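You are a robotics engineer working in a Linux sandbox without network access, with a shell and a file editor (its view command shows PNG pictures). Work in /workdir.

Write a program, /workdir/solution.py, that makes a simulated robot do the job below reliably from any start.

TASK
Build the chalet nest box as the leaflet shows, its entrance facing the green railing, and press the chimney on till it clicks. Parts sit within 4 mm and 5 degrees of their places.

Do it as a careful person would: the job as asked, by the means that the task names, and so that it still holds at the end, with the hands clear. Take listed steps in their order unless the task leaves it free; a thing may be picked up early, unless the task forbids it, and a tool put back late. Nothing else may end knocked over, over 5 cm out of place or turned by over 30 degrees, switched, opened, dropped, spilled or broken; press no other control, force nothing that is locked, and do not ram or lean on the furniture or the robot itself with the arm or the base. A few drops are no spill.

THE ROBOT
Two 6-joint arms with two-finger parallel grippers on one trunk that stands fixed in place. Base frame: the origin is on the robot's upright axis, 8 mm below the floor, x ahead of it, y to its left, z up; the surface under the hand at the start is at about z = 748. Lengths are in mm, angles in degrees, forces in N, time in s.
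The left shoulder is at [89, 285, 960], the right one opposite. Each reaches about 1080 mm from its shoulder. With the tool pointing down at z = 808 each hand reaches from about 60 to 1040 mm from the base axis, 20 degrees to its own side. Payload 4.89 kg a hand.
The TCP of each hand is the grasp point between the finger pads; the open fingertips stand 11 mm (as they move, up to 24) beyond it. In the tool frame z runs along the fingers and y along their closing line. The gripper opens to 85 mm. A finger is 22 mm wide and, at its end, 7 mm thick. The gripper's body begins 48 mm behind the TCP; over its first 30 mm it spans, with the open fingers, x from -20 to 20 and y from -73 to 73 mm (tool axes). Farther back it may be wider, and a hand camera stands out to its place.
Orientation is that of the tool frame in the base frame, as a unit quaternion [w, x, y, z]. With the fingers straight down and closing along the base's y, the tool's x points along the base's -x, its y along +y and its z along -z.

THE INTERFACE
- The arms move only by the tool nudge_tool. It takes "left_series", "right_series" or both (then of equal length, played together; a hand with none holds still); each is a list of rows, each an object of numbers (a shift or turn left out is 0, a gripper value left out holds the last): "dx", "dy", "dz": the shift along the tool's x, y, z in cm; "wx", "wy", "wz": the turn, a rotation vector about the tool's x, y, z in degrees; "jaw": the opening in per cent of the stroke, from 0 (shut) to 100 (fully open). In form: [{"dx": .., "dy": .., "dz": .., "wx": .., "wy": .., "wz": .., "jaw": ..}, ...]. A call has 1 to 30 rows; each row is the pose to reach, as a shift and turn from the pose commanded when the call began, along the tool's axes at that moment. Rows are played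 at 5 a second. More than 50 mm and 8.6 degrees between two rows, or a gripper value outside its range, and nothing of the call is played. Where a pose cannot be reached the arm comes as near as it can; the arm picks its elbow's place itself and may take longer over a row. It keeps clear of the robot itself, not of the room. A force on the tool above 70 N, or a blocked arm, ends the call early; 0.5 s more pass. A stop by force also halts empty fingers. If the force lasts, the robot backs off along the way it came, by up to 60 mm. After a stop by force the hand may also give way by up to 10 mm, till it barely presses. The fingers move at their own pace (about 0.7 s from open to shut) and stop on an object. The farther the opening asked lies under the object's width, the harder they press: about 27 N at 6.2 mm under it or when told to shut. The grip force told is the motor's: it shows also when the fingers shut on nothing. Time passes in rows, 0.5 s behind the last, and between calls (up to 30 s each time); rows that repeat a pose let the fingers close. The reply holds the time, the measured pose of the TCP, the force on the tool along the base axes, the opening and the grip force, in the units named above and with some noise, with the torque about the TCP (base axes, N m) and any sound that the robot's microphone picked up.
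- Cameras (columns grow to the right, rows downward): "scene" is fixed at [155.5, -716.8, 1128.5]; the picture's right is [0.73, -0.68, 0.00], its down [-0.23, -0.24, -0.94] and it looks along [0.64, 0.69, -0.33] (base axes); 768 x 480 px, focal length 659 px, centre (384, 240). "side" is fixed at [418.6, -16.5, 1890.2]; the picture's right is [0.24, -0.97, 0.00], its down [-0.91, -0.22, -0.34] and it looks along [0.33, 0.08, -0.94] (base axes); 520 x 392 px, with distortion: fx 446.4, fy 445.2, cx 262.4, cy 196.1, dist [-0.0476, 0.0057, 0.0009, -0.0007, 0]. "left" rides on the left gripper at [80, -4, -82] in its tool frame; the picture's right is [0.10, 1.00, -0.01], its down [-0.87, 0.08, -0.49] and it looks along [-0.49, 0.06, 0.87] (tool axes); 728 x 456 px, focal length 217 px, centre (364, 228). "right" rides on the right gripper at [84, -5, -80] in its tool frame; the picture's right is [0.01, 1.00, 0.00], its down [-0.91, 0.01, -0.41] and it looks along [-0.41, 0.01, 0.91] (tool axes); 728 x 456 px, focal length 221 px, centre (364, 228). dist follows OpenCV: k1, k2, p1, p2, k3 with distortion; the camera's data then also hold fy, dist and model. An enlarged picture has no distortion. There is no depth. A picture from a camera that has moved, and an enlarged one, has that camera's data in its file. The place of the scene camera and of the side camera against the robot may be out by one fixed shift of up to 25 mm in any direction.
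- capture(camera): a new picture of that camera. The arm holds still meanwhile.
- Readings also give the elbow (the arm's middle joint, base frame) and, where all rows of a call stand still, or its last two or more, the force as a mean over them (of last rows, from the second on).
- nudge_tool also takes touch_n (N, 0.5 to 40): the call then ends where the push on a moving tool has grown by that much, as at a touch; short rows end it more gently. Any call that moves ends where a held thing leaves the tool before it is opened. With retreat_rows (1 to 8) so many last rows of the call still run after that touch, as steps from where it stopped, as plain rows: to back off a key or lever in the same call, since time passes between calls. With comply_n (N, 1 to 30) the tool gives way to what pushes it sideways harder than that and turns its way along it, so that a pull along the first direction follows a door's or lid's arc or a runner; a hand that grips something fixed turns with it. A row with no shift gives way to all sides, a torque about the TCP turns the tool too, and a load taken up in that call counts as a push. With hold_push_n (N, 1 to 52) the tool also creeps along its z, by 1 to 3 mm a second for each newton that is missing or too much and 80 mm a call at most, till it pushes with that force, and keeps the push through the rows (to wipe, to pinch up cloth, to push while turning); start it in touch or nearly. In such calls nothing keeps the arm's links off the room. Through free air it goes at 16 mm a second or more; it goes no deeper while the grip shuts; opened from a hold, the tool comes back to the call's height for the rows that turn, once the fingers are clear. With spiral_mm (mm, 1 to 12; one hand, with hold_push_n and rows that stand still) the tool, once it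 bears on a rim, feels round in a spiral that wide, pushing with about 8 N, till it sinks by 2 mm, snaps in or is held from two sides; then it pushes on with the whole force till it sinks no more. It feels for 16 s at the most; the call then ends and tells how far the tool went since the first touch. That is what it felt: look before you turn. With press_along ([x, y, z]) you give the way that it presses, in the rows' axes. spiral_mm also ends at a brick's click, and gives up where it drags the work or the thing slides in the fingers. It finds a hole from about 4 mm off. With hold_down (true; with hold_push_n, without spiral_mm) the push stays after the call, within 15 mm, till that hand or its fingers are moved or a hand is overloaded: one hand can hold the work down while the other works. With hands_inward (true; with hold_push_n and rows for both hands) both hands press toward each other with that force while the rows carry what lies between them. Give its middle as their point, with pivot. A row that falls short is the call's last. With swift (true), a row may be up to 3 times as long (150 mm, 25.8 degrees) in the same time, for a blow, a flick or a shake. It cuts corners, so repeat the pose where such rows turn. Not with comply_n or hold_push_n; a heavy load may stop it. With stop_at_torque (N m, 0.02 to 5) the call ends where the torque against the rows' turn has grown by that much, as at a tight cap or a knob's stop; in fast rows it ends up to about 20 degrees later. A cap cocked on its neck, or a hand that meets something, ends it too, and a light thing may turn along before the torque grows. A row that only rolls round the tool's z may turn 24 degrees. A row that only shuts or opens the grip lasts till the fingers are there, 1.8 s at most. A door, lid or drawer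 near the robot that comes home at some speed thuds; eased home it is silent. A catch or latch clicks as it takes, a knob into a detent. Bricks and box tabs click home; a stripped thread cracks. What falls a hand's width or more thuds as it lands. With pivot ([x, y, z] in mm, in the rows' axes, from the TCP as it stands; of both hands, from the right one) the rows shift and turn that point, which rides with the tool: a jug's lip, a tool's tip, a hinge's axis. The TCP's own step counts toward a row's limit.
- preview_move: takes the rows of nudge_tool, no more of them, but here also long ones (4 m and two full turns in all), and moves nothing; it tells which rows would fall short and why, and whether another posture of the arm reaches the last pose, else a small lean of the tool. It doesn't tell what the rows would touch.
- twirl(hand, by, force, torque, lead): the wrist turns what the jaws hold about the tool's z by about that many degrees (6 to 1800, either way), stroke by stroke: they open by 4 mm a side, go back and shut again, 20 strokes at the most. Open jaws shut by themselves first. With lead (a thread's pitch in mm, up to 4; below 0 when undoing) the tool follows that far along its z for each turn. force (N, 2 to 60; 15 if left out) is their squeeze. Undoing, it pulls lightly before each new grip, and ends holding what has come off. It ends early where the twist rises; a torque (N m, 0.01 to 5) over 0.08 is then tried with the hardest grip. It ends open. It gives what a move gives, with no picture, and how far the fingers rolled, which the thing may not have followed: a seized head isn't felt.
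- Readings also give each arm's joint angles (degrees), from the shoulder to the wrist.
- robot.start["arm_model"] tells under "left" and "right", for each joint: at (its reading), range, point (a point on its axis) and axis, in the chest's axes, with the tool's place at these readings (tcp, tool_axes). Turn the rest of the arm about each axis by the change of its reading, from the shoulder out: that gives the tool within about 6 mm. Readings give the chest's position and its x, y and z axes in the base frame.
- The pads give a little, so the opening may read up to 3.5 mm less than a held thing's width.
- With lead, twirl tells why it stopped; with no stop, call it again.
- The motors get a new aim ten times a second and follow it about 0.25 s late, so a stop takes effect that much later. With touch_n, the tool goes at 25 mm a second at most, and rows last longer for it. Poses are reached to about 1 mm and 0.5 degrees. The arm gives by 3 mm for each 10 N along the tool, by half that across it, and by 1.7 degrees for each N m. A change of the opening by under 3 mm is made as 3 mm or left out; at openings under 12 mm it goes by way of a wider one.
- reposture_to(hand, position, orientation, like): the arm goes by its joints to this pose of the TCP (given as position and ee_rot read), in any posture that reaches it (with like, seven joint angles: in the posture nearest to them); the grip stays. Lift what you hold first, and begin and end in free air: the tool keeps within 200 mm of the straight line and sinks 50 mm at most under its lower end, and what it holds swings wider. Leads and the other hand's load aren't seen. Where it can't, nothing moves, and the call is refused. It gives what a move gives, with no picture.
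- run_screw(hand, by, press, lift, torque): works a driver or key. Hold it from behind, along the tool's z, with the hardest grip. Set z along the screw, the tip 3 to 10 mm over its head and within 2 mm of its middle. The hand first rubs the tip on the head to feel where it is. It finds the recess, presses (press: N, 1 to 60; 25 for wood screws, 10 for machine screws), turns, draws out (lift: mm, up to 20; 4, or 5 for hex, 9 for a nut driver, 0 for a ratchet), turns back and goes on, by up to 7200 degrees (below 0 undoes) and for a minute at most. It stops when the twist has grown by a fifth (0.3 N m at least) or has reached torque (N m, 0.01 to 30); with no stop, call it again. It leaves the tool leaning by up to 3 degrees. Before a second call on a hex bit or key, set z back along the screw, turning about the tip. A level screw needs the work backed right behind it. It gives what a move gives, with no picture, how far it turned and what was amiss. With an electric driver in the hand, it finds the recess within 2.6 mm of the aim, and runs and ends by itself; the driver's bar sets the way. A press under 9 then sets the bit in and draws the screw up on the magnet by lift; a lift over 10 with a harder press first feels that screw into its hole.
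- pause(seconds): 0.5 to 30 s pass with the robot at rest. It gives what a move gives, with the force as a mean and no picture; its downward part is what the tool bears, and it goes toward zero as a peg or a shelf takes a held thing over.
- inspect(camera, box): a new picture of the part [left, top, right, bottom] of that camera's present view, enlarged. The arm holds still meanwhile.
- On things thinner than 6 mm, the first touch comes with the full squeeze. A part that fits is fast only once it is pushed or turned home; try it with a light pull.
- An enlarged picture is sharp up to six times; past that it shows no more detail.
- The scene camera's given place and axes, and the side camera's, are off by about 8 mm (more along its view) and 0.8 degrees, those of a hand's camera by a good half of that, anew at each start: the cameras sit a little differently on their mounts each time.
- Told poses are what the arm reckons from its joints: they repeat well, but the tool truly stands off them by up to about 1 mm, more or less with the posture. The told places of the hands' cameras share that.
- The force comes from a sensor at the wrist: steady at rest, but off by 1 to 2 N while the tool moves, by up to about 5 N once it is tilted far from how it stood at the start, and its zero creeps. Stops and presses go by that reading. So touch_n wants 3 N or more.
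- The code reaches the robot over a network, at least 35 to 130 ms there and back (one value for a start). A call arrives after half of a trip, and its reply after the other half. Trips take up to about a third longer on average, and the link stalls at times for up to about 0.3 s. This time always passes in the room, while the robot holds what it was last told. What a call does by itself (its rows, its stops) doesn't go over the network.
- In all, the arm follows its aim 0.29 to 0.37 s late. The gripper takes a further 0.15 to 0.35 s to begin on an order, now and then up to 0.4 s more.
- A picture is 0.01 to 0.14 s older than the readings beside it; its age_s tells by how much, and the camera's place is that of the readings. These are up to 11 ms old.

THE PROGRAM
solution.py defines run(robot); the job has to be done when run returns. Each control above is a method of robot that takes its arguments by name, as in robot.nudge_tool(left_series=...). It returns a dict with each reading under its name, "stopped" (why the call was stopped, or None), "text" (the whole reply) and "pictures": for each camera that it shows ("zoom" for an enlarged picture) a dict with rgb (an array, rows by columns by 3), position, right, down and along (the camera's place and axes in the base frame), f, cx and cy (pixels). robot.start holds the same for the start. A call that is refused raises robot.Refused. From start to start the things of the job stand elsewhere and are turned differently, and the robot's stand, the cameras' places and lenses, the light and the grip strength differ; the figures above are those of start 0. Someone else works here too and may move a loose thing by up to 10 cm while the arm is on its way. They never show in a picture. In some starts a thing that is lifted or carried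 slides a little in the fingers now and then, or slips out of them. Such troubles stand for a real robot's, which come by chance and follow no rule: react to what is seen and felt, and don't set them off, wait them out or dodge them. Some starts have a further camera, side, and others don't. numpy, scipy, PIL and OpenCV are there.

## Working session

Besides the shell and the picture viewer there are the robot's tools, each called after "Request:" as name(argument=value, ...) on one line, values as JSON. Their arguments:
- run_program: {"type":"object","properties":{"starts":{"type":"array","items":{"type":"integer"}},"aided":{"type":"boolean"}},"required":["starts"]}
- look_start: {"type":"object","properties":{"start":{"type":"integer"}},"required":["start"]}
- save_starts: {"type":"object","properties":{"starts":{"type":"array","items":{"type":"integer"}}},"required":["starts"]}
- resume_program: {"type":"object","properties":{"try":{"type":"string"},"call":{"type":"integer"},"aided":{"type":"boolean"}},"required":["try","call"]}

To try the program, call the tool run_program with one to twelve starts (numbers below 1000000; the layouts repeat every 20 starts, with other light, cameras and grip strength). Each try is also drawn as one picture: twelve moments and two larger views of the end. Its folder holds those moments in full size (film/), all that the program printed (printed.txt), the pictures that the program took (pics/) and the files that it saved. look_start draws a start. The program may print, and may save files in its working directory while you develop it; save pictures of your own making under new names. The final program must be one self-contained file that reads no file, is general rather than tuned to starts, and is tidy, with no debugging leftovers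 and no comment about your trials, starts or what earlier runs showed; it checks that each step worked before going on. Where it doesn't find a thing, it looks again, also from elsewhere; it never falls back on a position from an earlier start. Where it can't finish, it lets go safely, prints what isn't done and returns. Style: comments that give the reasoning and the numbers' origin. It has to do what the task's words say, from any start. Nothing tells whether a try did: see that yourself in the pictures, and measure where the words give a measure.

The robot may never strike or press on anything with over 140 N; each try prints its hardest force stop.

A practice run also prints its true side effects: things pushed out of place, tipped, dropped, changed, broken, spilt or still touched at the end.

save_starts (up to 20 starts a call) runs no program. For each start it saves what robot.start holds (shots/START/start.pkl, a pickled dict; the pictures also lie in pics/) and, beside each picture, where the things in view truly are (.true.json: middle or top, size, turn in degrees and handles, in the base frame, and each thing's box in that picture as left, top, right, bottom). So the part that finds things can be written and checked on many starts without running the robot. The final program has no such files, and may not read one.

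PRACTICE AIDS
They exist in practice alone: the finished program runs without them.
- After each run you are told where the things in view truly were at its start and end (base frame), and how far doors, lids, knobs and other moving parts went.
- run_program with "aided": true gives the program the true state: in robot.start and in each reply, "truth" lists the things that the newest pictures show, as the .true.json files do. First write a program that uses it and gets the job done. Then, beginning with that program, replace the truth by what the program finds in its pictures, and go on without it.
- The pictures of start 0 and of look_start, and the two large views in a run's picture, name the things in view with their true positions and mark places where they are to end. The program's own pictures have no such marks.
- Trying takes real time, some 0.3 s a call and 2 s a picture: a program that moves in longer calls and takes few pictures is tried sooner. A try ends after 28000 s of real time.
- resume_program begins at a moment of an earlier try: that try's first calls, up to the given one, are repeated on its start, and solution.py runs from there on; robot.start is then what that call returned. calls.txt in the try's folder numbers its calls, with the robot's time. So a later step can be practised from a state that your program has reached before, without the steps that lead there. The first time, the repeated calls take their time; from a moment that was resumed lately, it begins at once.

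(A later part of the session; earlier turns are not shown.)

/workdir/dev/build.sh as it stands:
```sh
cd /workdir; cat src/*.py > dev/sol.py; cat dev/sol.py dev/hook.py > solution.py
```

Request:
run_program(starts=[17,114,153,169,171,155,106,146,158,141,172,110], aided=true)

```text
start 17: the program ran to its end; ended at 705 s after 504 calls; force stops 0; side effects: none; picture: runs/026_start17/film.png
truly, at the start (base frame, mm): nest box floor middle [762.0, 1.0, 756.0], turned -85.0 degrees; long log middle [628.0, 135.0, 750.0], turned -14.0 degrees; long log middle [746.0, -281.0, 750.0], turned 4.0 degrees; short log middle [666.0, 277.0, 750.0], turned 2.0 degrees; short log middle [667.0, 223.0, 750.0], turned -5.0 degrees; long log middle [594.0, 351.0, 750.0], turned -7.0 degrees; long log middle [854.0, -249.0, 750.0], turned -74.0 degrees; short log middle [741.0, -344.0, 750.0], turned -165.0 degrees; short log middle [595.0, 187.0, 750.0], turned -2.0 degrees; long log middle [879.0, -213.0, 750.0], turned -76.0 degrees; long log middle [722.0, -217.0, 750.0], turned 176.0 degrees; entrance gable middle [678.0, -126.0, 760.0], turned -6.0 degrees; plain gable middle [643.0, 398.0, 760.0], turned -169.0 degrees; ridge beam middle [788.0, 272.0, 753.0], turned 88.0 degrees; roof board middle [745.0, 550.0, 742.0], turned -70.0 degrees; roof board middle [707.0, -455.0, 742.0], turned 114.0 degrees
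truly, at the end (base frame, mm): nest box floor middle [762.0, 1.0, 756.0], turned -85.0 degrees; long log middle [772.0, 54.0, 775.0], turned 4.0 degrees; long log middle [780.0, -51.0, 775.0], turned 4.0 degrees; short log middle [840.0, 6.0, 794.0], turned -85.0 degrees; short log middle [841.0, 6.0, 832.0], turned -85.0 degrees; long log middle [772.0, 54.0, 813.0], turned 4.0 degrees; long log middle [772.0, 54.0, 851.0], turned 4.0 degrees; short log middle [711.0, -4.0, 794.0], turned -85.0 degrees; short log middle [711.0, -4.0, 832.0], turned -85.0 degrees; long log middle [780.0, -51.0, 851.0], turned 4.0 degrees; long log middle [780.0, -51.0, 813.0], turned -176.0 degrees; entrance gable middle [712.0, -3.0, 880.0], turned 94.0 degrees; plain gable middle [841.0, 6.0, 880.0], turned 94.0 degrees; ridge beam middle [777.0, 1.0, 917.0], turned 4.0 degrees; roof board middle [781.0, -61.0, 883.0], turned -86.0 degrees; roof board middle [772.0, 64.0, 883.0], turned 94.0 degrees

start 114: the program ran to its end; ended at 627 s after 448 calls; force stops 0; side effects: none; picture: runs/026_start114/film.png
truly, at the start (base frame, mm): nest box floor middle [765.0, -1.0, 772.0], turned -172.0 degrees; long log middle [577.0, 178.0, 766.0], turned -167.0 degrees; long log middle [605.0, 67.0, 766.0], turned -75.0 degrees; short log middle [930.0, -337.0, 766.0], turned 30.0 degrees; short log middle [709.0, -216.0, 766.0], turned 19.0 degrees; long log middle [689.0, -174.0, 766.0], turned -169.0 degrees; long log middle [666.0, 279.0, 766.0], turned 0.0 degrees; short log middle [674.0, -515.0, 766.0], turned -28.0 degrees; short log middle [612.0, 231.0, 766.0], turned 7.0 degrees; long log middle [887.0, -222.0, 766.0], turned 94.0 degrees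; long log middle [436.0, 362.0, 766.0], turned 17.0 degrees; entrance gable middle [817.0, -209.0, 776.0], turned -100.0 degrees; plain gable middle [650.0, 321.0, 776.0], turned -173.0 degrees; ridge beam middle [904.0, 353.0, 769.0], turned -168.0 degrees; roof board middle [796.0, 486.0, 758.0], turned 111.0 degrees; roof board middle [660.0, -381.0, 758.0], turned -89.0 degrees
truly, at the end (base frame, mm): nest box floor middle [765.0, 0.0, 772.0], turned -172.0 degrees; long log middle [713.0, -22.0, 870.0], turned 98.0 degrees; long log middle [820.0, -7.0, 831.0], turned -82.0 degrees; short log middle [776.0, -81.0, 811.0], turned 8.0 degrees; short log middle [775.0, -80.0, 850.0], turned 8.0 degrees; long log middle [820.0, -7.0, 792.0], turned -82.0 degrees; long log middle [819.0, -7.0, 870.0], turned 98.0 degrees; short log middle [757.0, 51.0, 811.0], turned 8.0 degrees; short log middle [756.0, 51.0, 850.0], turned 8.0 degrees; long log middle [713.0, -22.0, 831.0], turned 98.0 degrees; long log middle [713.0, -22.0, 792.0], turned -82.0 degrees; entrance gable middle [756.0, 51.0, 899.0], turned -172.0 degrees; plain gable middle [776.0, -80.0, 899.0], turned -172.0 degrees; ridge beam middle [766.0, -15.0, 937.0], turned 98.0 degrees; roof board middle [703.0, -24.0, 902.0], turned -172.0 degrees; roof board middle [829.0, -6.0, 902.0], turned 8.0 degrees

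start 153: the program ran to its end; ended at 555 s after 412 calls; force stops 0; side effects: none; picture: runs/026_start153/film.png
truly, at the start (base frame, mm): nest box floor middle [615.0, 64.0, 760.0], turned -88.0 degrees; long log middle [584.0, 209.0, 754.0], turned 177.0 degrees; long log middle [528.0, 388.0, 754.0], turned -176.0 degrees; short log middle [485.0, 283.0, 754.0], turned -2.0 degrees; short log middle [610.0, -122.0, 754.0], turned 10.0 degrees; long log middle [554.0, 312.0, 754.0], turned -5.0 degrees; long log middle [565.0, -308.0, 754.0], turned 99.0 degrees; short log middle [623.0, -167.0, 754.0], turned -2.0 degrees; short log middle [616.0, -67.0, 754.0], turned 5.0 degrees; long log middle [795.0, -95.0, 754.0], turned -84.0 degrees; long log middle [548.0, 483.0, 754.0], turned -4.0 degrees; entrance gable middle [728.0, -138.0, 764.0], turned -84.0 degrees; plain gable middle [578.0, 437.0, 764.0], turned -6.0 degrees; ridge beam middle [704.0, 370.0, 756.0], turned -109.0 degrees; roof board middle [659.0, 614.0, 745.0], turned 120.0 degrees; roof board middle [698.0, -393.0, 745.0], turned -12.0 degrees
truly, at the end (base frame, mm): nest box floor middle [615.0, 64.0, 760.0], turned -88.0 degrees; long log middle [628.0, 119.0, 780.0], turned -178.0 degrees; long log middle [627.0, 119.0, 819.0], turned -179.0 degrees; short log middle [697.0, 66.0, 839.0], turned -88.0 degrees; short log middle [561.0, 62.0, 839.0], turned 91.0 degrees; long log middle [631.0, 9.0, 859.0], turned 2.0 degrees; long log middle [631.0, 10.0, 780.0], turned -178.0 degrees; short log middle [562.0, 62.0, 799.0], turned 92.0 degrees; short log middle [697.0, 66.0, 799.0], turned 92.0 degrees; long log middle [631.0, 9.0, 819.0], turned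 -178.0 degrees; long log middle [628.0, 119.0, 859.0], turned 2.0 degrees; entrance gable middle [562.0, 63.0, 889.0], turned -88.0 degrees; plain gable middle [697.0, 66.0, 889.0], turned -88.0 degrees; ridge beam middle [630.0, 64.0, 927.0], turned -178.0 degrees; roof board middle [628.0, 129.0, 892.0], turned 92.0 degrees; roof board middle [631.0, -1.0, 892.0], turned -88.0 degrees

start 169: the program ran to its end; ended at 670 s after 458 calls; force stops 0; side effects: none; picture: runs/026_start169/film.png
truly, at the start (base frame, mm): nest box floor middle [804.0, 100.0, 769.0], turned -65.0 degrees; long log middle [621.0, 205.0, 763.0], turned -131.0 degrees; long log middle [784.0, 347.0, 763.0], turned 89.0 degrees; short log middle [605.0, -3.0, 763.0], turned -10.0 degrees; short log middle [552.0, 288.0, 763.0], turned 26.0 degrees; long log middle [666.0, -80.0, 763.0], turned 2.0 degrees; long log middle [729.0, 405.0, 763.0], turned 95.0 degrees; short log middle [687.0, -161.0, 763.0], turned 5.0 degrees; short log middle [583.0, 454.0, 763.0], turned -172.0 degrees; long log middle [593.0, 356.0, 763.0], turned 19.0 degrees; long log middle [978.0, -127.0, 763.0], turned -61.0 degrees; entrance gable middle [806.0, -151.0, 773.0], turned -61.0 degrees; plain gable middle [678.0, -218.0, 773.0], turned -162.0 degrees; ridge beam middle [846.0, 354.0, 766.0], turned 87.0 degrees; roof board middle [759.0, 615.0, 755.0], turned -125.0 degrees; roof board middle [710.0, -376.0, 755.0], turned -45.0 degrees
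truly, at the end (base frame, mm): nest box floor middle [803.0, 99.0, 769.0], turned -65.0 degrees; long log middle [795.0, 152.0, 825.0], turned -156.0 degrees; long log middle [837.0, 58.0, 825.0], turned 24.0 degrees; short log middle [758.0, 78.0, 844.0], turned -66.0 degrees; short log middle [874.0, 131.0, 806.0], turned -66.0 degrees; long log middle [838.0, 58.0, 863.0], turned 24.0 degrees; long log middle [795.0, 152.0, 788.0], turned 24.0 degrees; short log middle [875.0, 131.0, 844.0], turned -66.0 degrees; short log middle [758.0, 79.0, 806.0], turned 114.0 degrees; long log middle [837.0, 58.0, 788.0], turned 24.0 degrees; long log middle [795.0, 152.0, 863.0], turned 24.0 degrees; entrance gable middle [758.0, 79.0, 891.0], turned -66.0 degrees; plain gable middle [875.0, 132.0, 891.0], turned 114.0 degrees; ridge beam middle [817.0, 105.0, 927.0], turned 24.0 degrees; roof board middle [791.0, 161.0, 894.0], turned 114.0 degrees; roof board middle [841.0, 49.0, 894.0], turned -66.0 degrees

start 171: the program ran to its end; ended at 1028 s after 586 calls; force stops 0; side effects: none; picture: runs/026_start171/film.png
truly, at the start (base frame, mm): nest box floor middle [734.0, 41.0, 771.0], turned 7.0 degrees; long log middle [544.0, 11.0, 765.0], turned 56.0 degrees; long log middle [660.0, 230.0, 765.0], turned 5.0 degrees; short log middle [642.0, 433.0, 765.0], turned 178.0 degrees; short log middle [787.0, 282.0, 765.0], turned 88.0 degrees; long log middle [633.0, 269.0, 765.0], turned 7.0 degrees; long log middle [792.0, -200.0, 765.0], turned -72.0 degrees; short log middle [889.0, -195.0, 765.0], turned -79.0 degrees; short log middle [617.0, -257.0, 765.0], turned -9.0 degrees; long log middle [653.0, 377.0, 765.0], turned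 -4.0 degrees; long log middle [1033.0, -180.0, 765.0], turned 16.0 degrees; entrance gable middle [839.0, -163.0, 775.0], turned -72.0 degrees; plain gable middle [620.0, 172.0, 775.0], turned 19.0 degrees; ridge beam middle [575.0, 315.0, 767.0], turned 6.0 degrees; roof board middle [616.0, 537.0, 755.0], turned -98.0 degrees; roof board middle [666.0, -399.0, 755.0], turned 105.0 degrees
truly, at the end (base frame, mm): nest box floor middle [734.0, 41.0, 771.0], turned 7.0 degrees; long log middle [791.0, 62.0, 834.0], turned -83.0 degrees; long log middle [676.0, 50.0, 834.0], turned -83.0 degrees; short log middle [741.0, -14.0, 813.0], turned -173.0 degrees; short log middle [725.0, 127.0, 813.0], turned 7.0 degrees; long log middle [675.0, 49.0, 792.0], turned -83.0 degrees; long log middle [677.0, 50.0, 875.0], turned -84.0 degrees; short log middle [742.0, -15.0, 854.0], turned 6.0 degrees; short log middle [726.0, 127.0, 855.0], turned -174.0 degrees; long log middle [790.0, 63.0, 792.0], turned -83.0 degrees; long log middle [791.0, 62.0, 875.0], turned 96.0 degrees; entrance gable middle [742.0, -15.0, 907.0], turned 6.0 degrees; plain gable middle [726.0, 127.0, 907.0], turned 6.0 degrees; ridge beam middle [734.0, 56.0, 947.0], turned -83.0 degrees; roof board middle [500.0, -20.0, 755.0], turned 5.0 degrees; roof board middle [666.0, 48.0, 910.0], turned -174.0 degrees

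start 155: the program ran to its end; ended at 752 s after 513 calls; force stops 0; side effects: none; picture: runs/026_start155/film.png
truly, at the start (base frame, mm): nest box floor middle [750.0, 88.0, 768.0], turned -101.0 degrees; long log middle [732.0, 233.0, 762.0], turned -2.0 degrees; long log middle [807.0, -141.0, 762.0], turned -111.0 degrees; short log middle [728.0, -74.0, 762.0], turned 13.0 degrees; short log middle [1032.0, 366.0, 762.0], turned 64.0 degrees; long log middle [801.0, 322.0, 762.0], turned -5.0 degrees; long log middle [815.0, 494.0, 762.0], turned -167.0 degrees; short log middle [578.0, -42.0, 762.0], turned -158.0 degrees; short log middle [721.0, -253.0, 762.0], turned -69.0 degrees; long log middle [726.0, 380.0, 762.0], turned 168.0 degrees; long log middle [858.0, -113.0, 762.0], turned 73.0 degrees; entrance gable middle [734.0, 294.0, 772.0], turned -12.0 degrees; plain gable middle [890.0, -143.0, 772.0], turned -101.0 degrees; ridge beam middle [938.0, 321.0, 764.0], turned -86.0 degrees; roof board middle [915.0, 598.0, 753.0], turned -111.0 degrees; roof board middle [556.0, -322.0, 753.0], turned 172.0 degrees
truly, at the end (base frame, mm): nest box floor middle [750.0, 88.0, 768.0], turned -102.0 degrees; long log middle [775.0, 138.0, 867.0], turned -12.0 degrees; long log middle [753.0, 31.0, 828.0], turned 168.0 degrees; short log middle [697.0, 99.0, 847.0], turned 78.0 degrees; short log middle [831.0, 71.0, 847.0], turned -102.0 degrees; long log middle [775.0, 139.0, 828.0], turned -12.0 degrees; long log middle [776.0, 139.0, 788.0], turned 168.0 degrees; short log middle [830.0, 71.0, 807.0], turned 78.0 degrees; short log middle [697.0, 99.0, 807.0], turned 78.0 degrees; long log middle [753.0, 31.0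, 788.0], turned 168.0 degrees; long log middle [753.0, 31.0, 867.0], turned -12.0 degrees; entrance gable middle [698.0, 98.0, 897.0], turned 78.0 degrees; plain gable middle [830.0, 71.0, 897.0], turned -102.0 degrees; ridge beam middle [764.0, 84.0, 936.0], turned -12.0 degrees; roof board middle [777.0, 148.0, 900.0], turned 78.0 degrees; roof board middle [750.0, 21.0, 900.0], turned -102.0 degrees

start 106: the program ran to its end; ended at 887 s after 565 calls; force stops 0; side effects: none; picture: runs/026_start106/film.png
truly, at the start (base frame, mm): nest box floor middle [502.0, -48.0, 775.0], turned -89.0 degrees; long log middle [769.0, 11.0, 768.0], turned 179.0 degrees; long log middle [747.0, 113.0, 768.0], turned -4.0 degrees; short log middle [592.0, 266.0, 768.0], turned -16.0 degrees; short log middle [614.0, 208.0, 768.0], turned -8.0 degrees; long log middle [842.0, -544.0, 768.0], turned 157.0 degrees; long log middle [729.0, -331.0, 768.0], turned -103.0 degrees; short log middle [482.0, -194.0, 768.0], turned -9.0 degrees; short log middle [666.0, 154.0, 768.0], turned 4.0 degrees; long log middle [587.0, -309.0, 768.0], turned 177.0 degrees; long log middle [684.0, 277.0, 768.0], turned -13.0 degrees; entrance gable middle [744.0, -111.0, 779.0], turned -116.0 degrees; plain gable middle [786.0, -325.0, 779.0], turned -95.0 degrees; ridge beam middle [901.0, 239.0, 771.0], turned 101.0 degrees; roof board middle [646.0, 437.0, 759.0], turned -44.0 degrees; roof board middle [572.0, -500.0, 759.0], turned 1.0 degrees
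truly, at the end (base frame, mm): nest box floor middle [502.0, -48.0, 775.0], turned -89.0 degrees; long log middle [519.0, -107.0, 840.0], turned -179.0 degrees; long log middle [517.0, 12.0, 840.0], turned 1.0 degrees; short log middle [592.0, -47.0, 861.0], turned -89.0 degrees; short log middle [591.0, -47.0, 818.0], turned -89.0 degrees; long log middle [518.0, 12.0, 796.0], turned -179.0 degrees; long log middle [519.0, -107.0, 883.0], turned -179.0 degrees; short log middle [445.0, -48.0, 818.0], turned 91.0 degrees; short log middle [445.0, -49.0, 861.0], turned -89.0 degrees; long log middle [519.0, -107.0, 796.0], turned -179.0 degrees; long log middle [517.0, 11.0, 883.0], turned 1.0 degrees; entrance gable middle [445.0, -50.0, 915.0], turned -89.0 degrees; plain gable middle [592.0, -47.0, 915.0], turned -89.0 degrees; ridge beam middle [519.0, -49.0, 957.0], turned -179.0 degrees; roof board middle [518.0, -119.0, 918.0], turned -89.0 degrees; roof board middle [517.0, 22.0, 918.0], turned 91.0 degrees

start 146: the program ran to its end; ended at 576 s after 423 calls; force stops 0; side effects: none; picture: runs/026_start146/film.png
truly, at the start (base frame, mm): nest box floor middle [502.0, -48.0, 775.0], turned -89.0 degrees; long log middle [769.0, 11.0, 768.0], turned 179.0 degrees; long log middle [747.0, 113.0, 768.0], turned -4.0 degrees; short log middle [592.0, 266.0, 768.0], turned -16.0 degrees; short log middle [614.0, 208.0, 768.0], turned -8.0 degrees; long log middle [842.0, -544.0, 768.0], turned 157.0 degrees; long log middle [729.0, -331.0, 768.0], turned -103.0 degrees; short log middle [482.0, -194.0, 768.0], turned -9.0 degrees; short log middle [666.0, 154.0, 768.0], turned 4.0 degrees; long log middle [587.0, -309.0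, 768.0], turned 177.0 degrees; long log middle [684.0, 277.0, 768.0], turned -13.0 degrees; entrance gable middle [744.0, -111.0, 779.0], turned -116.0 degrees; plain gable middle [786.0, -325.0, 779.0], turned -95.0 degrees; ridge beam middle [901.0, 239.0, 771.0], turned 101.0 degrees; roof board middle [646.0, 437.0, 759.0], turned -44.0 degrees; roof board middle [572.0, -500.0, 759.0], turned 1.0 degrees
truly, at the end (base frame, mm): nest box floor middle [502.0, -48.0, 775.0], turned -89.0 degrees; long log middle [519.0, -107.0, 840.0], turned -179.0 degrees; long log middle [518.0, 11.0, 840.0], turned 1.0 degrees; short log middle [592.0, -47.0, 861.0], turned -89.0 degrees; short log middle [591.0, -47.0, 818.0], turned -89.0 degrees; long log middle [517.0, 12.0, 796.0], turned -179.0 degrees; long log middle [518.0, 11.0, 883.0], turned -179.0 degrees; short log middle [445.0, -49.0, 818.0], turned 91.0 degrees; short log middle [445.0, -49.0, 861.0], turned -89.0 degrees; long log middle [519.0, -107.0, 796.0], turned -179.0 degrees; long log middle [520.0, -107.0, 883.0], turned 1.0 degrees; entrance gable middle [445.0, -49.0, 915.0], turned -89.0 degrees; plain gable middle [592.0, -46.0, 915.0], turned -89.0 degrees; ridge beam middle [519.0, -47.0, 957.0], turned -179.0 degrees; roof board middle [520.0, -118.0, 918.0], turned -89.0 degrees; roof board middle [517.0, 23.0, 918.0], turned 91.0 degrees

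start 158: the program ran to its end; ended at 558 s after 405 calls; force stops 0; side effects: none; picture: runs/026_start158/film.png
truly, at the start (base frame, mm): nest box floor middle [566.0, 119.0, 759.0], turned -167.0 degrees; long log middle [706.0, -114.0, 753.0], turned -107.0 degrees; long log middle [886.0, -168.0, 753.0], turned -144.0 degrees; short log middle [591.0, 276.0, 753.0], turned 11.0 degrees; short log middle [597.0, 442.0, 753.0], turned 171.0 degrees; long log middle [780.0, -77.0, 753.0], turned 87.0 degrees; long log middle [590.0, 357.0, 753.0], turned 2.0 degrees; short log middle [565.0, -157.0, 753.0], turned -15.0 degrees; short log middle [522.0, 389.0, 753.0], turned 9.0 degrees; long log middle [567.0, -64.0, 753.0], turned -175.0 degrees; long log middle [756.0, 410.0, 753.0], turned -107.0 degrees; entrance gable middle [734.0, 184.0, 763.0], turned -93.0 degrees; plain gable middle [509.0, -223.0, 763.0], turned -174.0 degrees; ridge beam middle [456.0, 489.0, 755.0], turned 6.0 degrees; roof board middle [700.0, 577.0, 744.0], turned -80.0 degrees; roof board middle [604.0, -348.0, 744.0], turned 23.0 degrees
truly, at the end (base frame, mm): nest box floor middle [566.0, 119.0, 759.0], turned -167.0 degrees; long log middle [517.0, 92.0, 859.0], turned -77.0 degrees; long log middle [624.0, 117.0, 819.0], turned -77.0 degrees; short log middle [586.0, 39.0, 838.0], turned 13.0 degrees; short log middle [585.0, 39.0, 799.0], turned -167.0 degrees; long log middle [624.0, 117.0, 859.0], turned 103.0 degrees; long log middle [623.0, 117.0, 779.0], turned -77.0 degrees; short log middle [555.0, 171.0, 838.0], turned 13.0 degrees; short log middle [554.0, 171.0, 799.0], turned 13.0 degrees; long log middle [516.0, 93.0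, 819.0], turned 103.0 degrees; long log middle [516.0, 93.0, 779.0], turned 103.0 degrees; entrance gable middle [555.0, 171.0, 888.0], turned 13.0 degrees; plain gable middle [586.0, 39.0, 888.0], turned -167.0 degrees; ridge beam middle [571.0, 105.0, 927.0], turned -77.0 degrees; roof board middle [634.0, 119.0, 891.0], turned 13.0 degrees; roof board middle [507.0, 90.0, 891.0], turned -167.0 degrees

start 141: the program ran to its end; ended at 575 s after 428 calls; force stops 0; side effects: none; picture: runs/026_start141/film.png
truly, at the start (base frame, mm): nest box floor middle [614.0, 29.0, 759.0], turned -87.0 degrees; long log middle [513.0, -148.0, 753.0], turned 175.0 degrees; long log middle [537.0, 208.0, 753.0], turned 165.0 degrees; short log middle [606.0, -110.0, 753.0], turned -8.0 degrees; short log middle [760.0, 79.0, 753.0], turned -85.0 degrees; long log middle [777.0, -168.0, 753.0], turned 90.0 degrees; long log middle [567.0, -262.0, 753.0], turned 0.0 degrees; short log middle [563.0, -206.0, 753.0], turned 1.0 degrees; short log middle [563.0, 274.0, 753.0], turned -2.0 degrees; long log middle [765.0, 378.0, 753.0], turned 24.0 degrees; long log middle [516.0, 402.0, 753.0], turned -3.0 degrees; entrance gable middle [705.0, -157.0, 763.0], turned -99.0 degrees; plain gable middle [501.0, 340.0, 763.0], turned -176.0 degrees; ridge beam middle [803.0, 320.0, 756.0], turned 6.0 degrees; roof board middle [611.0, 550.0, 744.0], turned 122.0 degrees; roof board middle [486.0, -413.0, 744.0], turned 10.0 degrees
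truly, at the end (base frame, mm): nest box floor middle [614.0, 29.0, 759.0], turned -87.0 degrees; long log middle [631.0, -26.0, 819.0], turned -177.0 degrees; long log middle [632.0, -26.0, 858.0], turned -177.0 degrees; short log middle [561.0, 26.0, 799.0], turned 93.0 degrees; short log middle [696.0, 32.0, 799.0], turned 93.0 degrees; long log middle [627.0, 83.0, 858.0], turned 3.0 degrees; long log middle [631.0, -25.0, 779.0], turned 3.0 degrees; short log middle [696.0, 32.0, 838.0], turned 93.0 degrees; short log middle [562.0, 26.0, 838.0], turned -87.0 degrees; long log middle [626.0, 83.0, 779.0], turned 3.0 degrees; long log middle [626.0, 83.0, 819.0], turned 3.0 degrees; entrance gable middle [562.0, 26.0, 888.0], turned -87.0 degrees; plain gable middle [697.0, 32.0, 888.0], turned 93.0 degrees; ridge beam middle [630.0, 29.0, 926.0], turned 3.0 degrees; roof board middle [626.0, 93.0, 891.0], turned 93.0 degrees; roof board middle [632.0, -36.0, 891.0], turned -87.0 degrees

start 172: the program ran to its end; ended at 681 s after 470 calls; force stops 0; side effects: none; picture: runs/026_start172/film.png
truly, at the start (base frame, mm): nest box floor middle [617.0, 7.0, 760.0], turned -59.0 degrees; long log middle [633.0, 199.0, 754.0], turned 4.0 degrees; long log middle [856.0, -141.0, 754.0], turned 92.0 degrees; short log middle [610.0, 281.0, 754.0], turned 1.0 degrees; short log middle [952.0, -265.0, 754.0], turned 106.0 degrees; long log middle [721.0, -175.0, 754.0], turned -139.0 degrees; long log middle [568.0, 344.0, 754.0], turned 3.0 degrees; short log middle [842.0, 30.0, 754.0], turned -57.0 degrees; short log middle [826.0, 438.0, 754.0], turned 123.0 degrees; long log middle [898.0, -184.0, 754.0], turned 87.0 degrees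; long log middle [820.0, 230.0, 754.0], turned -96.0 degrees; entrance gable middle [660.0, 244.0, 764.0], turned -173.0 degrees; plain gable middle [615.0, 395.0, 764.0], turned -172.0 degrees; ridge beam middle [729.0, -249.0, 756.0], turned -168.0 degrees; roof board middle [559.0, 533.0, 745.0], turned -25.0 degrees; roof board middle [805.0, -418.0, 745.0], turned -124.0 degrees
truly, at the end (base frame, mm): nest box floor middle [617.0, 7.0, 760.0], turned -59.0 degrees; long log middle [601.0, 61.0, 819.0], turned 31.0 degrees; long log middle [601.0, 60.0, 859.0], turned -149.0 degrees; short log middle [687.0, 49.0, 839.0], turned -58.0 degrees; short log middle [572.0, -21.0, 839.0], turned 122.0 degrees; long log middle [658.0, -32.0, 780.0], turned -149.0 degrees; long log middle [658.0, -32.0, 819.0], turned 31.0 degrees; short log middle [688.0, 49.0, 799.0], turned -59.0 degrees; short log middle [572.0, -20.0, 799.0], turned 122.0 degrees; long log middle [658.0, -33.0, 859.0], turned 31.0 degrees; long log middle [602.0, 61.0, 780.0], turned -149.0 degrees; entrance gable middle [572.0, -21.0, 889.0], turned 121.0 degrees; plain gable middle [687.0, 49.0, 889.0], turned 121.0 degrees; ridge beam middle [630.0, 14.0, 927.0], turned -148.0 degrees; roof board middle [595.0, 69.0, 892.0], turned 121.0 degrees; roof board middle [663.0, -41.0, 892.0], turned -59.0 degrees

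start 110: the program ran to its end; ended at 595 s after 408 calls; force stops 0; side effects: none; picture: runs/026_start110/film.png
truly, at the start (base frame, mm): nest box floor middle [747.0, 71.0, 766.0], turned -1.0 degrees; long log middle [775.0, 405.0, 760.0], turned -16.0 degrees; long log middle [869.0, -255.0, 760.0], turned -97.0 degrees; short log middle [693.0, -81.0, 760.0], turned -5.0 degrees; short log middle [580.0, -132.0, 760.0], turned 179.0 degrees; long log middle [783.0, 296.0, 760.0], turned 8.0 degrees; long log middle [776.0, 259.0, 760.0], turned 4.0 degrees; short log middle [623.0, -297.0, 760.0], turned 145.0 degrees; short log middle [757.0, 367.0, 760.0], turned 162.0 degrees; long log middle [750.0, 510.0, 760.0], turned -1.0 degrees; long log middle [750.0, 468.0, 760.0], turned 0.0 degrees; entrance gable middle [807.0, -203.0, 770.0], turned -79.0 degrees; plain gable middle [661.0, -207.0, 770.0], turned 8.0 degrees; ridge beam middle [995.0, 331.0, 763.0], turned 110.0 degrees; roof board middle [722.0, 624.0, 752.0], turned 68.0 degrees; roof board middle [780.0, -452.0, 752.0], turned -145.0 degrees
truly, at the end (base frame, mm): nest box floor middle [747.0, 71.0, 766.0], turned -1.0 degrees; long log middle [800.0, 84.0, 785.0], turned -91.0 degrees; long log middle [694.0, 85.0, 824.0], turned -91.0 degrees; short log middle [748.0, 150.0, 843.0], turned -1.0 degrees; short log middle [746.0, 19.0, 843.0], turned 179.0 degrees; long log middle [800.0, 83.0, 862.0], turned -91.0 degrees; long log middle [694.0, 85.0, 862.0], turned -91.0 degrees; short log middle [746.0, 20.0, 805.0], turned 179.0 degrees; short log middle [749.0, 150.0, 805.0], turned 179.0 degrees; long log middle [800.0, 84.0, 824.0], turned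 -91.0 degrees; long log middle [694.0, 86.0, 785.0], turned -91.0 degrees; entrance gable middle [746.0, 19.0, 891.0], turned -1.0 degrees; plain gable middle [748.0, 150.0, 891.0], turned -1.0 degrees; ridge beam middle [747.0, 84.0, 928.0], turned 89.0 degrees; roof board middle [684.0, 84.0, 894.0], turned 179.0 degrees; roof board middle [810.0, 84.0, 894.0], turned -1.0 degrees
```

```bash
cd /workdir && N=14 python dev/sm.py 026 | cut -c1-150
```

```text
== 026_start17 scale 0.956 min sight 0.63 meas 0.59 box 0.41 conf 0.07 downs 20 maxcost 101 snap BUILT
   [260] PICK entrance gable [677.6 -125.8 759.4] right cost 38 pitch -12
   [268] the entrance gable slipped out of the fingers
   [276] stock: missing [] new [entrance gable, [702., -194., 759.], [0., 0., 1.], 0.66] gone []
   [338] ridge beam rim 7 8 6 4
   [400] PICK roof board [744.5 550.3 741.4] left cost 101 pitch -35 lean 4
   [410] the roof board slipped out of the fingers
   [420] confirm 0.07 [-1. -2.2 9.1 0. 0.2 0.2] box 0.65 NOT BUILT
   [420] stock: missing [] new [roof board, [708., 230., 741.], [-0., -0., 1.], 0.79] gone []
   [444] PICK chimney [963.3 -281.1 748.6] right cost 32 pitch -12
   [449] sight False 0.01
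   [451] the chimney was not to be had where it had been
   [460] stock: missing [] new [chimney, [1010., -256., 749.], [0., 0., 1.], 0.75] gone []
== 026_start106 scale 1.078 min sight 0.59 meas 0.61 box 0.44 conf 0.73 downs 16 maxcost 1139 snap BUILT
   [213] PICK long log [684.6 277.2 768.4] left cost 21
   [221] the long log slipped out of the fingers
   [229] stock: missing [] new [long log, [631., 214., 754.], [0., -1., 0.], 0.80] gone []
   [253] PICK long log [631. 214.2 753.9] left cost 1112
   [261] HAND_OVER
   [287] PICK entrance gable [744.5 -111.2 779.2] right cost 23
   [294] the entrance gable slipped out of the fingers
   [302] stock: missing [] new [entrance gable, [780., -117., 755.], [-0., -1., 0.], 0.54] gone []
   ...
   [381] stock: missing [] new [entrance gable, [745., 169., 754.], [-0., 1., 0.], 0.60] gone []
   [381] PICK entrance gable [745.5 169.4 754.5] left cost 1133 pitch 0
   [388] HAND_OVER
   [397] SET_ASIDE
== 026_start110 scale 0.959 min sight 0.69 meas 0.62 box 0.53 conf 0.70 downs 16 maxcost 180 snap BUILT
== 026_start114 scale 0.978 min sight 0.67 meas 0.62 box 0.50 conf 0.72 downs 19 maxcost 1001 snap BUILT
   [319] ridge beam rim 8 7
   [340] PICK roof board [660. -380.8 758.5] right cost 1001
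   [348] SET_ASIDE
   [414] chimney [750. rim 12
== 026_start141 scale 0.99 min sight 0.62 meas 0.68 box 0.50 conf 0.69 downs 16 maxcost 39 snap BUILT
   [372] PICK chimney [686.8 -447.8 751.2] right cost 16
   [376] sight False 0.04
   [378] the chimney was not to be had where it had been
   [386] stock: missing [] new [chimney, [631., -401., 752.], [0., -0., 1.], 0.70] gone []
== 026_start146 scale 1.079 min sight 0.72 meas 0.60 box 0.46 conf 0.72 downs 18 maxcost 72 snap BUILT
   [313] ridge beam rim 8 8
== 026_start153 scale 0.996 min sight 0.66 meas 0.64 box 0.49 conf 0.67 downs 17 maxcost 44 snap BUILT
   [378] chimney [881.6 rim 12
== 026_start155 scale 0.998 min sight 0.58 meas 0.43 box 0.36 conf 0.12 downs 17 maxcost 1143 snap BUILT
   [60] PICK long log [731.3 231.7 763. ] left cost 19
   [68] the long log slipped out of the fingers
   [77] confirm 0.14 [-1. -2.6 -6. 0.1 -0.7 0.3] box 0.59 NOT BUILT
   [77] stock: missing [] new [long log, [780., 202., 762.], [0., -0., 1.], 0.77] gone []
   [291] PICK entrance gable [732.8 293.7 772.8] left cost 15
   [299] the entrance gable slipped out of the fingers
   [308] confirm 0.12 [1.6 -1.6 -7.6 -0.2 -2.4 -0.2] box 0.52 NOT BUILT
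   [308] stock: missing [] new [entrance gable, [741., 249., 749.], [0., 1., -0.], 0.64] gone []
   ...
   [329] PICK entrance gable [536.8 -116.8 748.9] right cost 1143
   [336] HAND_OVER
   [344] SET_ASIDE
   [414] ridge beam rim 8
== 026_start158 scale 0.999 min sight 0.75 meas 0.64 box 0.48 conf 0.75 downs 16 maxcost 65 snap BUILT
== 026_start169 scale 0.939 min sight 0.64 meas 0.60 box 0.33 conf 0.70 downs 16 maxcost 1132 snap BUILT
   [285] PICK plain gable [679.7 -217.8 772.7] left cost 44 pitch -12
   [294] the plain gable slipped out of the fingers
   [304] stock: missing [] new [plain gable, [707., -219., 751.], [0., 1., 0.], 0.68] gone []
   [304] PICK plain gable [707.1 -218.6 751.3] right cost 1132
   [311] HAND_OVER
   [320] SET_ASIDE
== 026_start171 scale 1.045 min sight 0.50 meas 0.51 box 0.48 conf 0.03 downs 15 maxcost 1115  
   [78] PICK short log [617.2 -255.7 763.7] right cost 18
   [87] the short log slipped out of the fingers
   [96] confirm 0.17 [-0.2 -0.1 0.6 -0.1 -2.6 0.2] box 0.59 NOT BUILT
   [96] stock: missing [] new [short log, [649., -144., 751.], [0., -1., 0.], 0.77] gone []
   [206] PICK short log [649.5 -143.5 750.5] right cost 1115
   [213] HAND_OVER
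   [345] ridge beam rim 6
   [379] PICK roof board [615.6 537.4 754.7] left cost 102 pitch 45
   ...
   [468] PICK roof board [712.1 288. 754.8] left cost 106 pitch -45
   [478] the box is not where it was
   [578] Not finished: no try has led further. Still to do: roof board, chimney.
   [578] SET_ASIDE
== 026_start172 scale 0.991 min sight 0.70 meas 0.64 box 0.50 conf 0.72 downs 16 maxcost 1281 snap BUILT
   [127] PICK long log [855.9 -141.1 754.1] right cost 22
   [135] the long log slipped out of the fingers
   [144] stock: missing [] new [long log, [865., -142., 742.], [-0., 1., 0.], 0.69] gone []
   [233] PICK long log [899.6 -184. 754.1] right cost 44
   [241] the long log slipped out of the fingers
   [251] stock: missing [] new [long log, [895., -181., 749.], [-0. , -0.9, 0.4], 0.72] gone []
   [251] PICK long log [894.5 -180.8 748.9] right cost 1281
   [258] HAND_OVER
   [284] PICK long log [863.5 -141.8 742.3] right cost 1117
   [292] HAND_OVER
```

```bash
cd /workdir && awk -F'[][]' '$2>=379 && $2<=500' runs/026_start171/log.txt | cut -c1-170; python dev/rp.py 026_171 478 478p 026_155 $(grep -m1 'sup 0.43' runs/026_start155/log.txt | awk -F'[][]' '{print $2-1, $2}'); grep -B4 'meas.*sup 0.43' runs/026_start155/log.txt | cut -c1-150
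```

```text
[379]   confirm 0.85 [-1.2 -0.5 -0.2  0.1 -0.3 -0.4] box 0.75 
[379] PICK roof board [615.6 537.4 754.7] left cost 102 pitch 45 lean 0 gap 27 [ 9.9 -6.3 35.2]
[382]   sight True 0.88
[384]   sight True 0.50
[387]   picked d [-1.8  2.  -0.1  0.  -0.   0.7] gap 14.8 sup 0.50
[388] the roof board slipped out of the fingers; going on from there
[397]   confirm 0.03 [-0.6 -0.8  2.  -0.1  0.1 -0. ] box 0.60 NOT BUILT
[397] stock: missing ['roof board'] new [] gone []
[398]   confirm 0.81 [-0.3  0.6  0.2 -0.1  0.1  0.3] box 0.55 
[399]   confirm 0.79 [-0.  -0.7 -0.5  0.  -0.2 -0.2] box 0.58 
[418] stock: missing [] new [('roof board', array([680., 301., 755.]), array([0., 0., 1.]), '0.74')] gone []
[418] PICK roof board [680.2 300.7 754.6] left cost 104 pitch -45 lean 0 gap 27 [ 9.9 -6.3 35.2]
[420]   sight True 0.89
[422]   sight True 0.87
[425]   picked d [-0.7 -0.3 -0.1  0.  -0.  -0.2] gap 14.5 sup 0.87
[427] the box is not where it was; going on from there
[438] stock: missing [] new [] gone []
[439]   confirm 0.78 [-0.1  0.6  0.6  0.1  0.   0.2] box 0.62 
[440]   confirm 0.80 [-0.1 -0.7 -0.4  0.1 -0.2 -0.3] box 0.59 
[444] the box is not where it was; going on from there
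[456] stock: missing [] new [] gone []
[457]   confirm 0.81 [-0.1  0.7  0.5  0.2  0.1  0.1] box 0.57 
[458]   confirm 0.72 [ 0.1 -0.9 -0.1  0.1 -0.  -0.2] box 0.60 
[460] the roof board slipped out of the fingers; going on from there
[468] stock: missing [] new [('roof board', array([712., 288., 755.]), array([ 0., -0.,  1.]), '0.80')] gone []
[468] PICK roof board [712.1 288.  754.8] left cost 106 pitch -45 lean 0 gap 27 [ 9.9 -6.3 35.2]
[471]   sight True 0.88
[473]   sight True 0.85
[476]   picked d [-0.7 -0.1 -0.3  0.  -0.  -0.2] gap 14.5 sup 0.85
[478] the box is not where it was; going on from there
[489] stock: missing [] new [] gone []
[490]   confirm 0.84 [-0.2  0.5  0.6  0.1  0.   0.2] box 0.60 
[491]   confirm 0.80 [ 0.1 -0.8 -0.4  0.1 -0.2 -0.2] box 0.62 
[494] the box is not where it was; going on from there
[333]   sight True 0.58 0.14 0.33
[336]   picked d [-0.   1.   0.2  0.  -0.1  0. ] gap 60.1 sup 0.33
[336] HAND_OVER
[344] SET_ASIDE
[349]   meas floor [-0.  0.  0. -0.] held [ 1.2  0.   2.   0.  -0.1  0. ] sup 0.43 box 0.64
```

View /workdir/v/a.jpg

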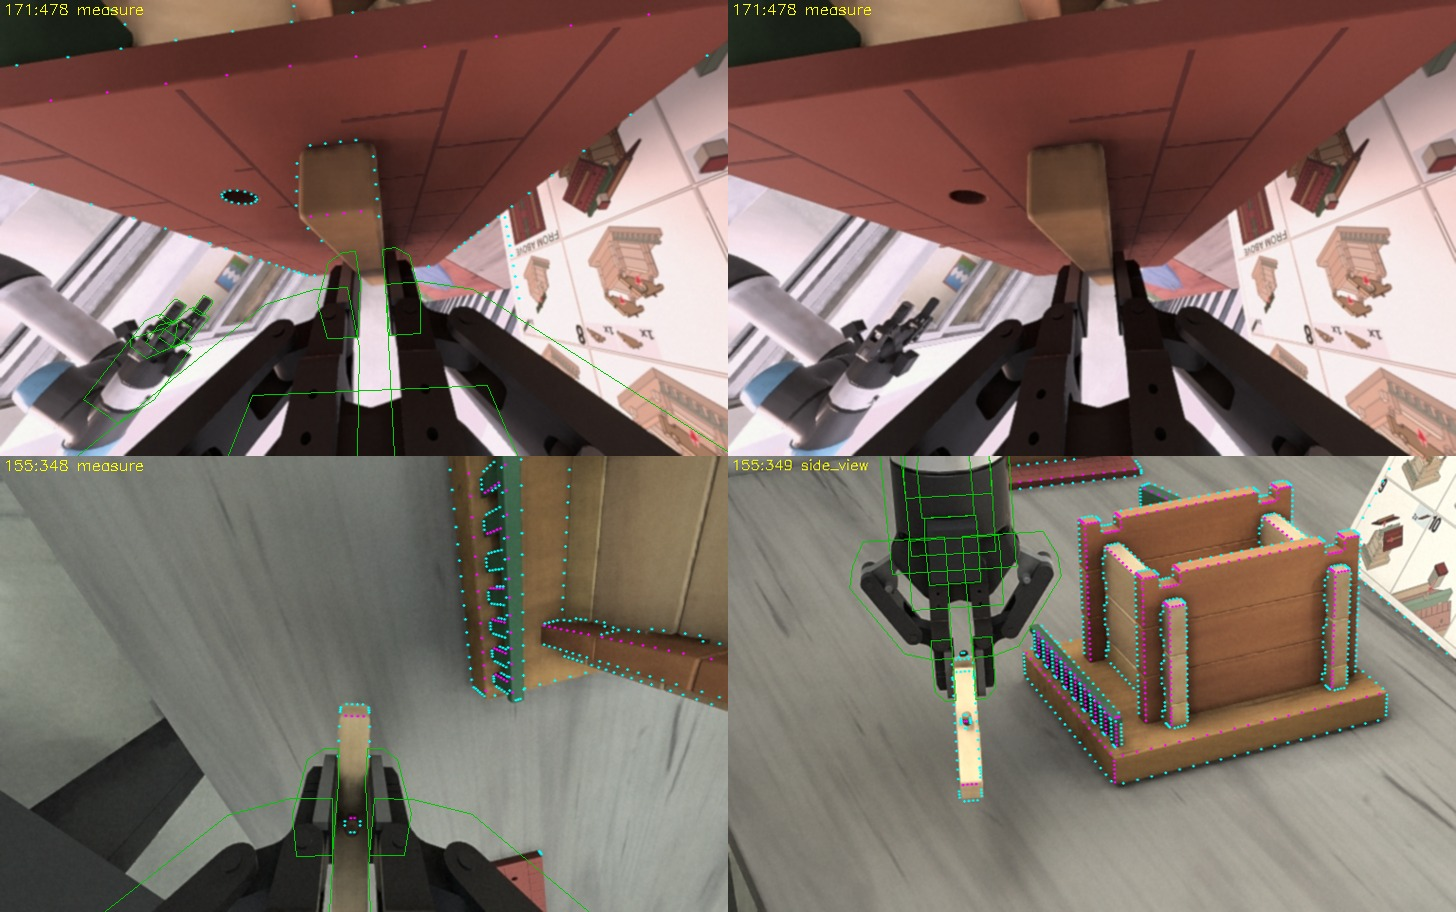

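```bash
cd /workdir && cat dev/resume.py; cat exp/lean.py | head -20; sed -n 1,58p src/10_geometry.py
```

```text
# python dev/resume.py 008_3 83 exp/foo.py  -> solution.py that restores the state at that picture call and runs foo's go(B)
import os; os.system('sh /workdir/dev/build.sh')
from rp import *
import base64,inspect,zlib
R=Run(sys.argv[1]); n=int(sys.argv[2])
st={k:v for k,v in R.start.items() if k!='pictures'}
st['pictures']={c:dict(raw(f'{R.d}/pics/000_{c}.png')) for c in ('left','right','scene')}
for p in st['pictures'].values(): p['rgb']=p['rgb']*0
blob=base64.b64encode(zlib.compress(pickle.dumps((st,R.S[n]))))
open('solution.py','a').write(f'''
import base64,zlib
{inspect.getsource(restore)}
{open(sys.argv[3]).read()}
def run(robot):
    st,s=_pk.loads(zlib.decompress(base64.b64decode({blob!r})))
    r=_R(robot); r.start=st; _S['n']={n}
    go(restore(Builder(r),s))
''')
def go(B):
    for kind,leans in (('roof board',(8,-8)),('chimney',(23,-23)),('chimney',(8,-8))):
        LEANS[kind]=leans
        part=max((p for p in B.loose if p.kind==kind),key=lambda p:p.middle[1]); p=B.plan(part)
        try:
            B.pick(p); arm=p.arm
            for i in range(2):
                part=arm.load(); P=[B.look(arm),B.side_view(part.middle,[])]
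                O=[]
                for a in (0,-p.lean):
                    q=part.at(part.pose@turned_about([0,0,15],[0,0,a] if kind=='chimney' else [a],np.eye(4)))
                    q.pose=fit_motion([q],P[:1],[],arm.pose@shift(z=12),[3,2,3,6,3,6],(0,0,5,6,0,6))@q.pose
                    print('   ',kind,'lean',p.lean,'from',a,as_six(inverse(part.pose)@q.pose),'sup %.2f'%support(q,P[:1],[]),'gap',arm.gap)
                arm.play([arm.aim]*10)
            B.set_aside(arm)
        except Trouble as t: print(t)
import contextlib
import functools
import itertools
import re
from collections import namedtuple

import cv2
import numpy as np
from numpy.linalg import inv as inverse
from scipy.optimize import linear_sum_assignment
from scipy.sparse.csgraph import dijkstra
from scipy.spatial.distance import cdist
from scipy.spatial.transform import Rotation

# ======================================================================================
# Poses: 4 x 4 matrices, lengths in mm, angles in degrees
# ======================================================================================

UP = np.array([0.0, 0.0, 1.0])
HANDS = ("left", "right")
SIDE = {"left": 1, "right": -1}
OTHER = {"left": "right", "right": "left"}


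def shift(x=0.0, y=0.0, z=0.0):
    pose = np.eye(4)
    pose[:3, 3] = x, y, z
    return pose


def turn(x=0.0, y=0.0, z=0.0):
    """The turn by a rotation vector."""
    pose = np.eye(4)
    pose[:3, :3] = cv2.Rodrigues(np.radians(np.array([x, y, z], float)))[0]
    return pose


def motion(six):
    return shift(*six[:3]) @ turn(*six[3:6])


def as_six(pose):
    return np.r_[pose[:3, 3], Rotation.from_matrix(pose[:3, :3]).as_rotvec(degrees=True)]


def pose_of(position, rotation):
    pose = shift(*position)
    pose[:3, :3] = rotation.as_matrix()
    return pose


def apply(pose, points):
    return np.asarray(points, float) @ pose[:3, :3].T + pose[:3, 3]


def turned_about(point, rotation_vector, pose):
    """The pose, turned about a point; both the point and the turn are in the base frame."""
    return shift(*point) @ turn(*rotation_vector) @ shift(*-np.asarray(point)) @ pose
```

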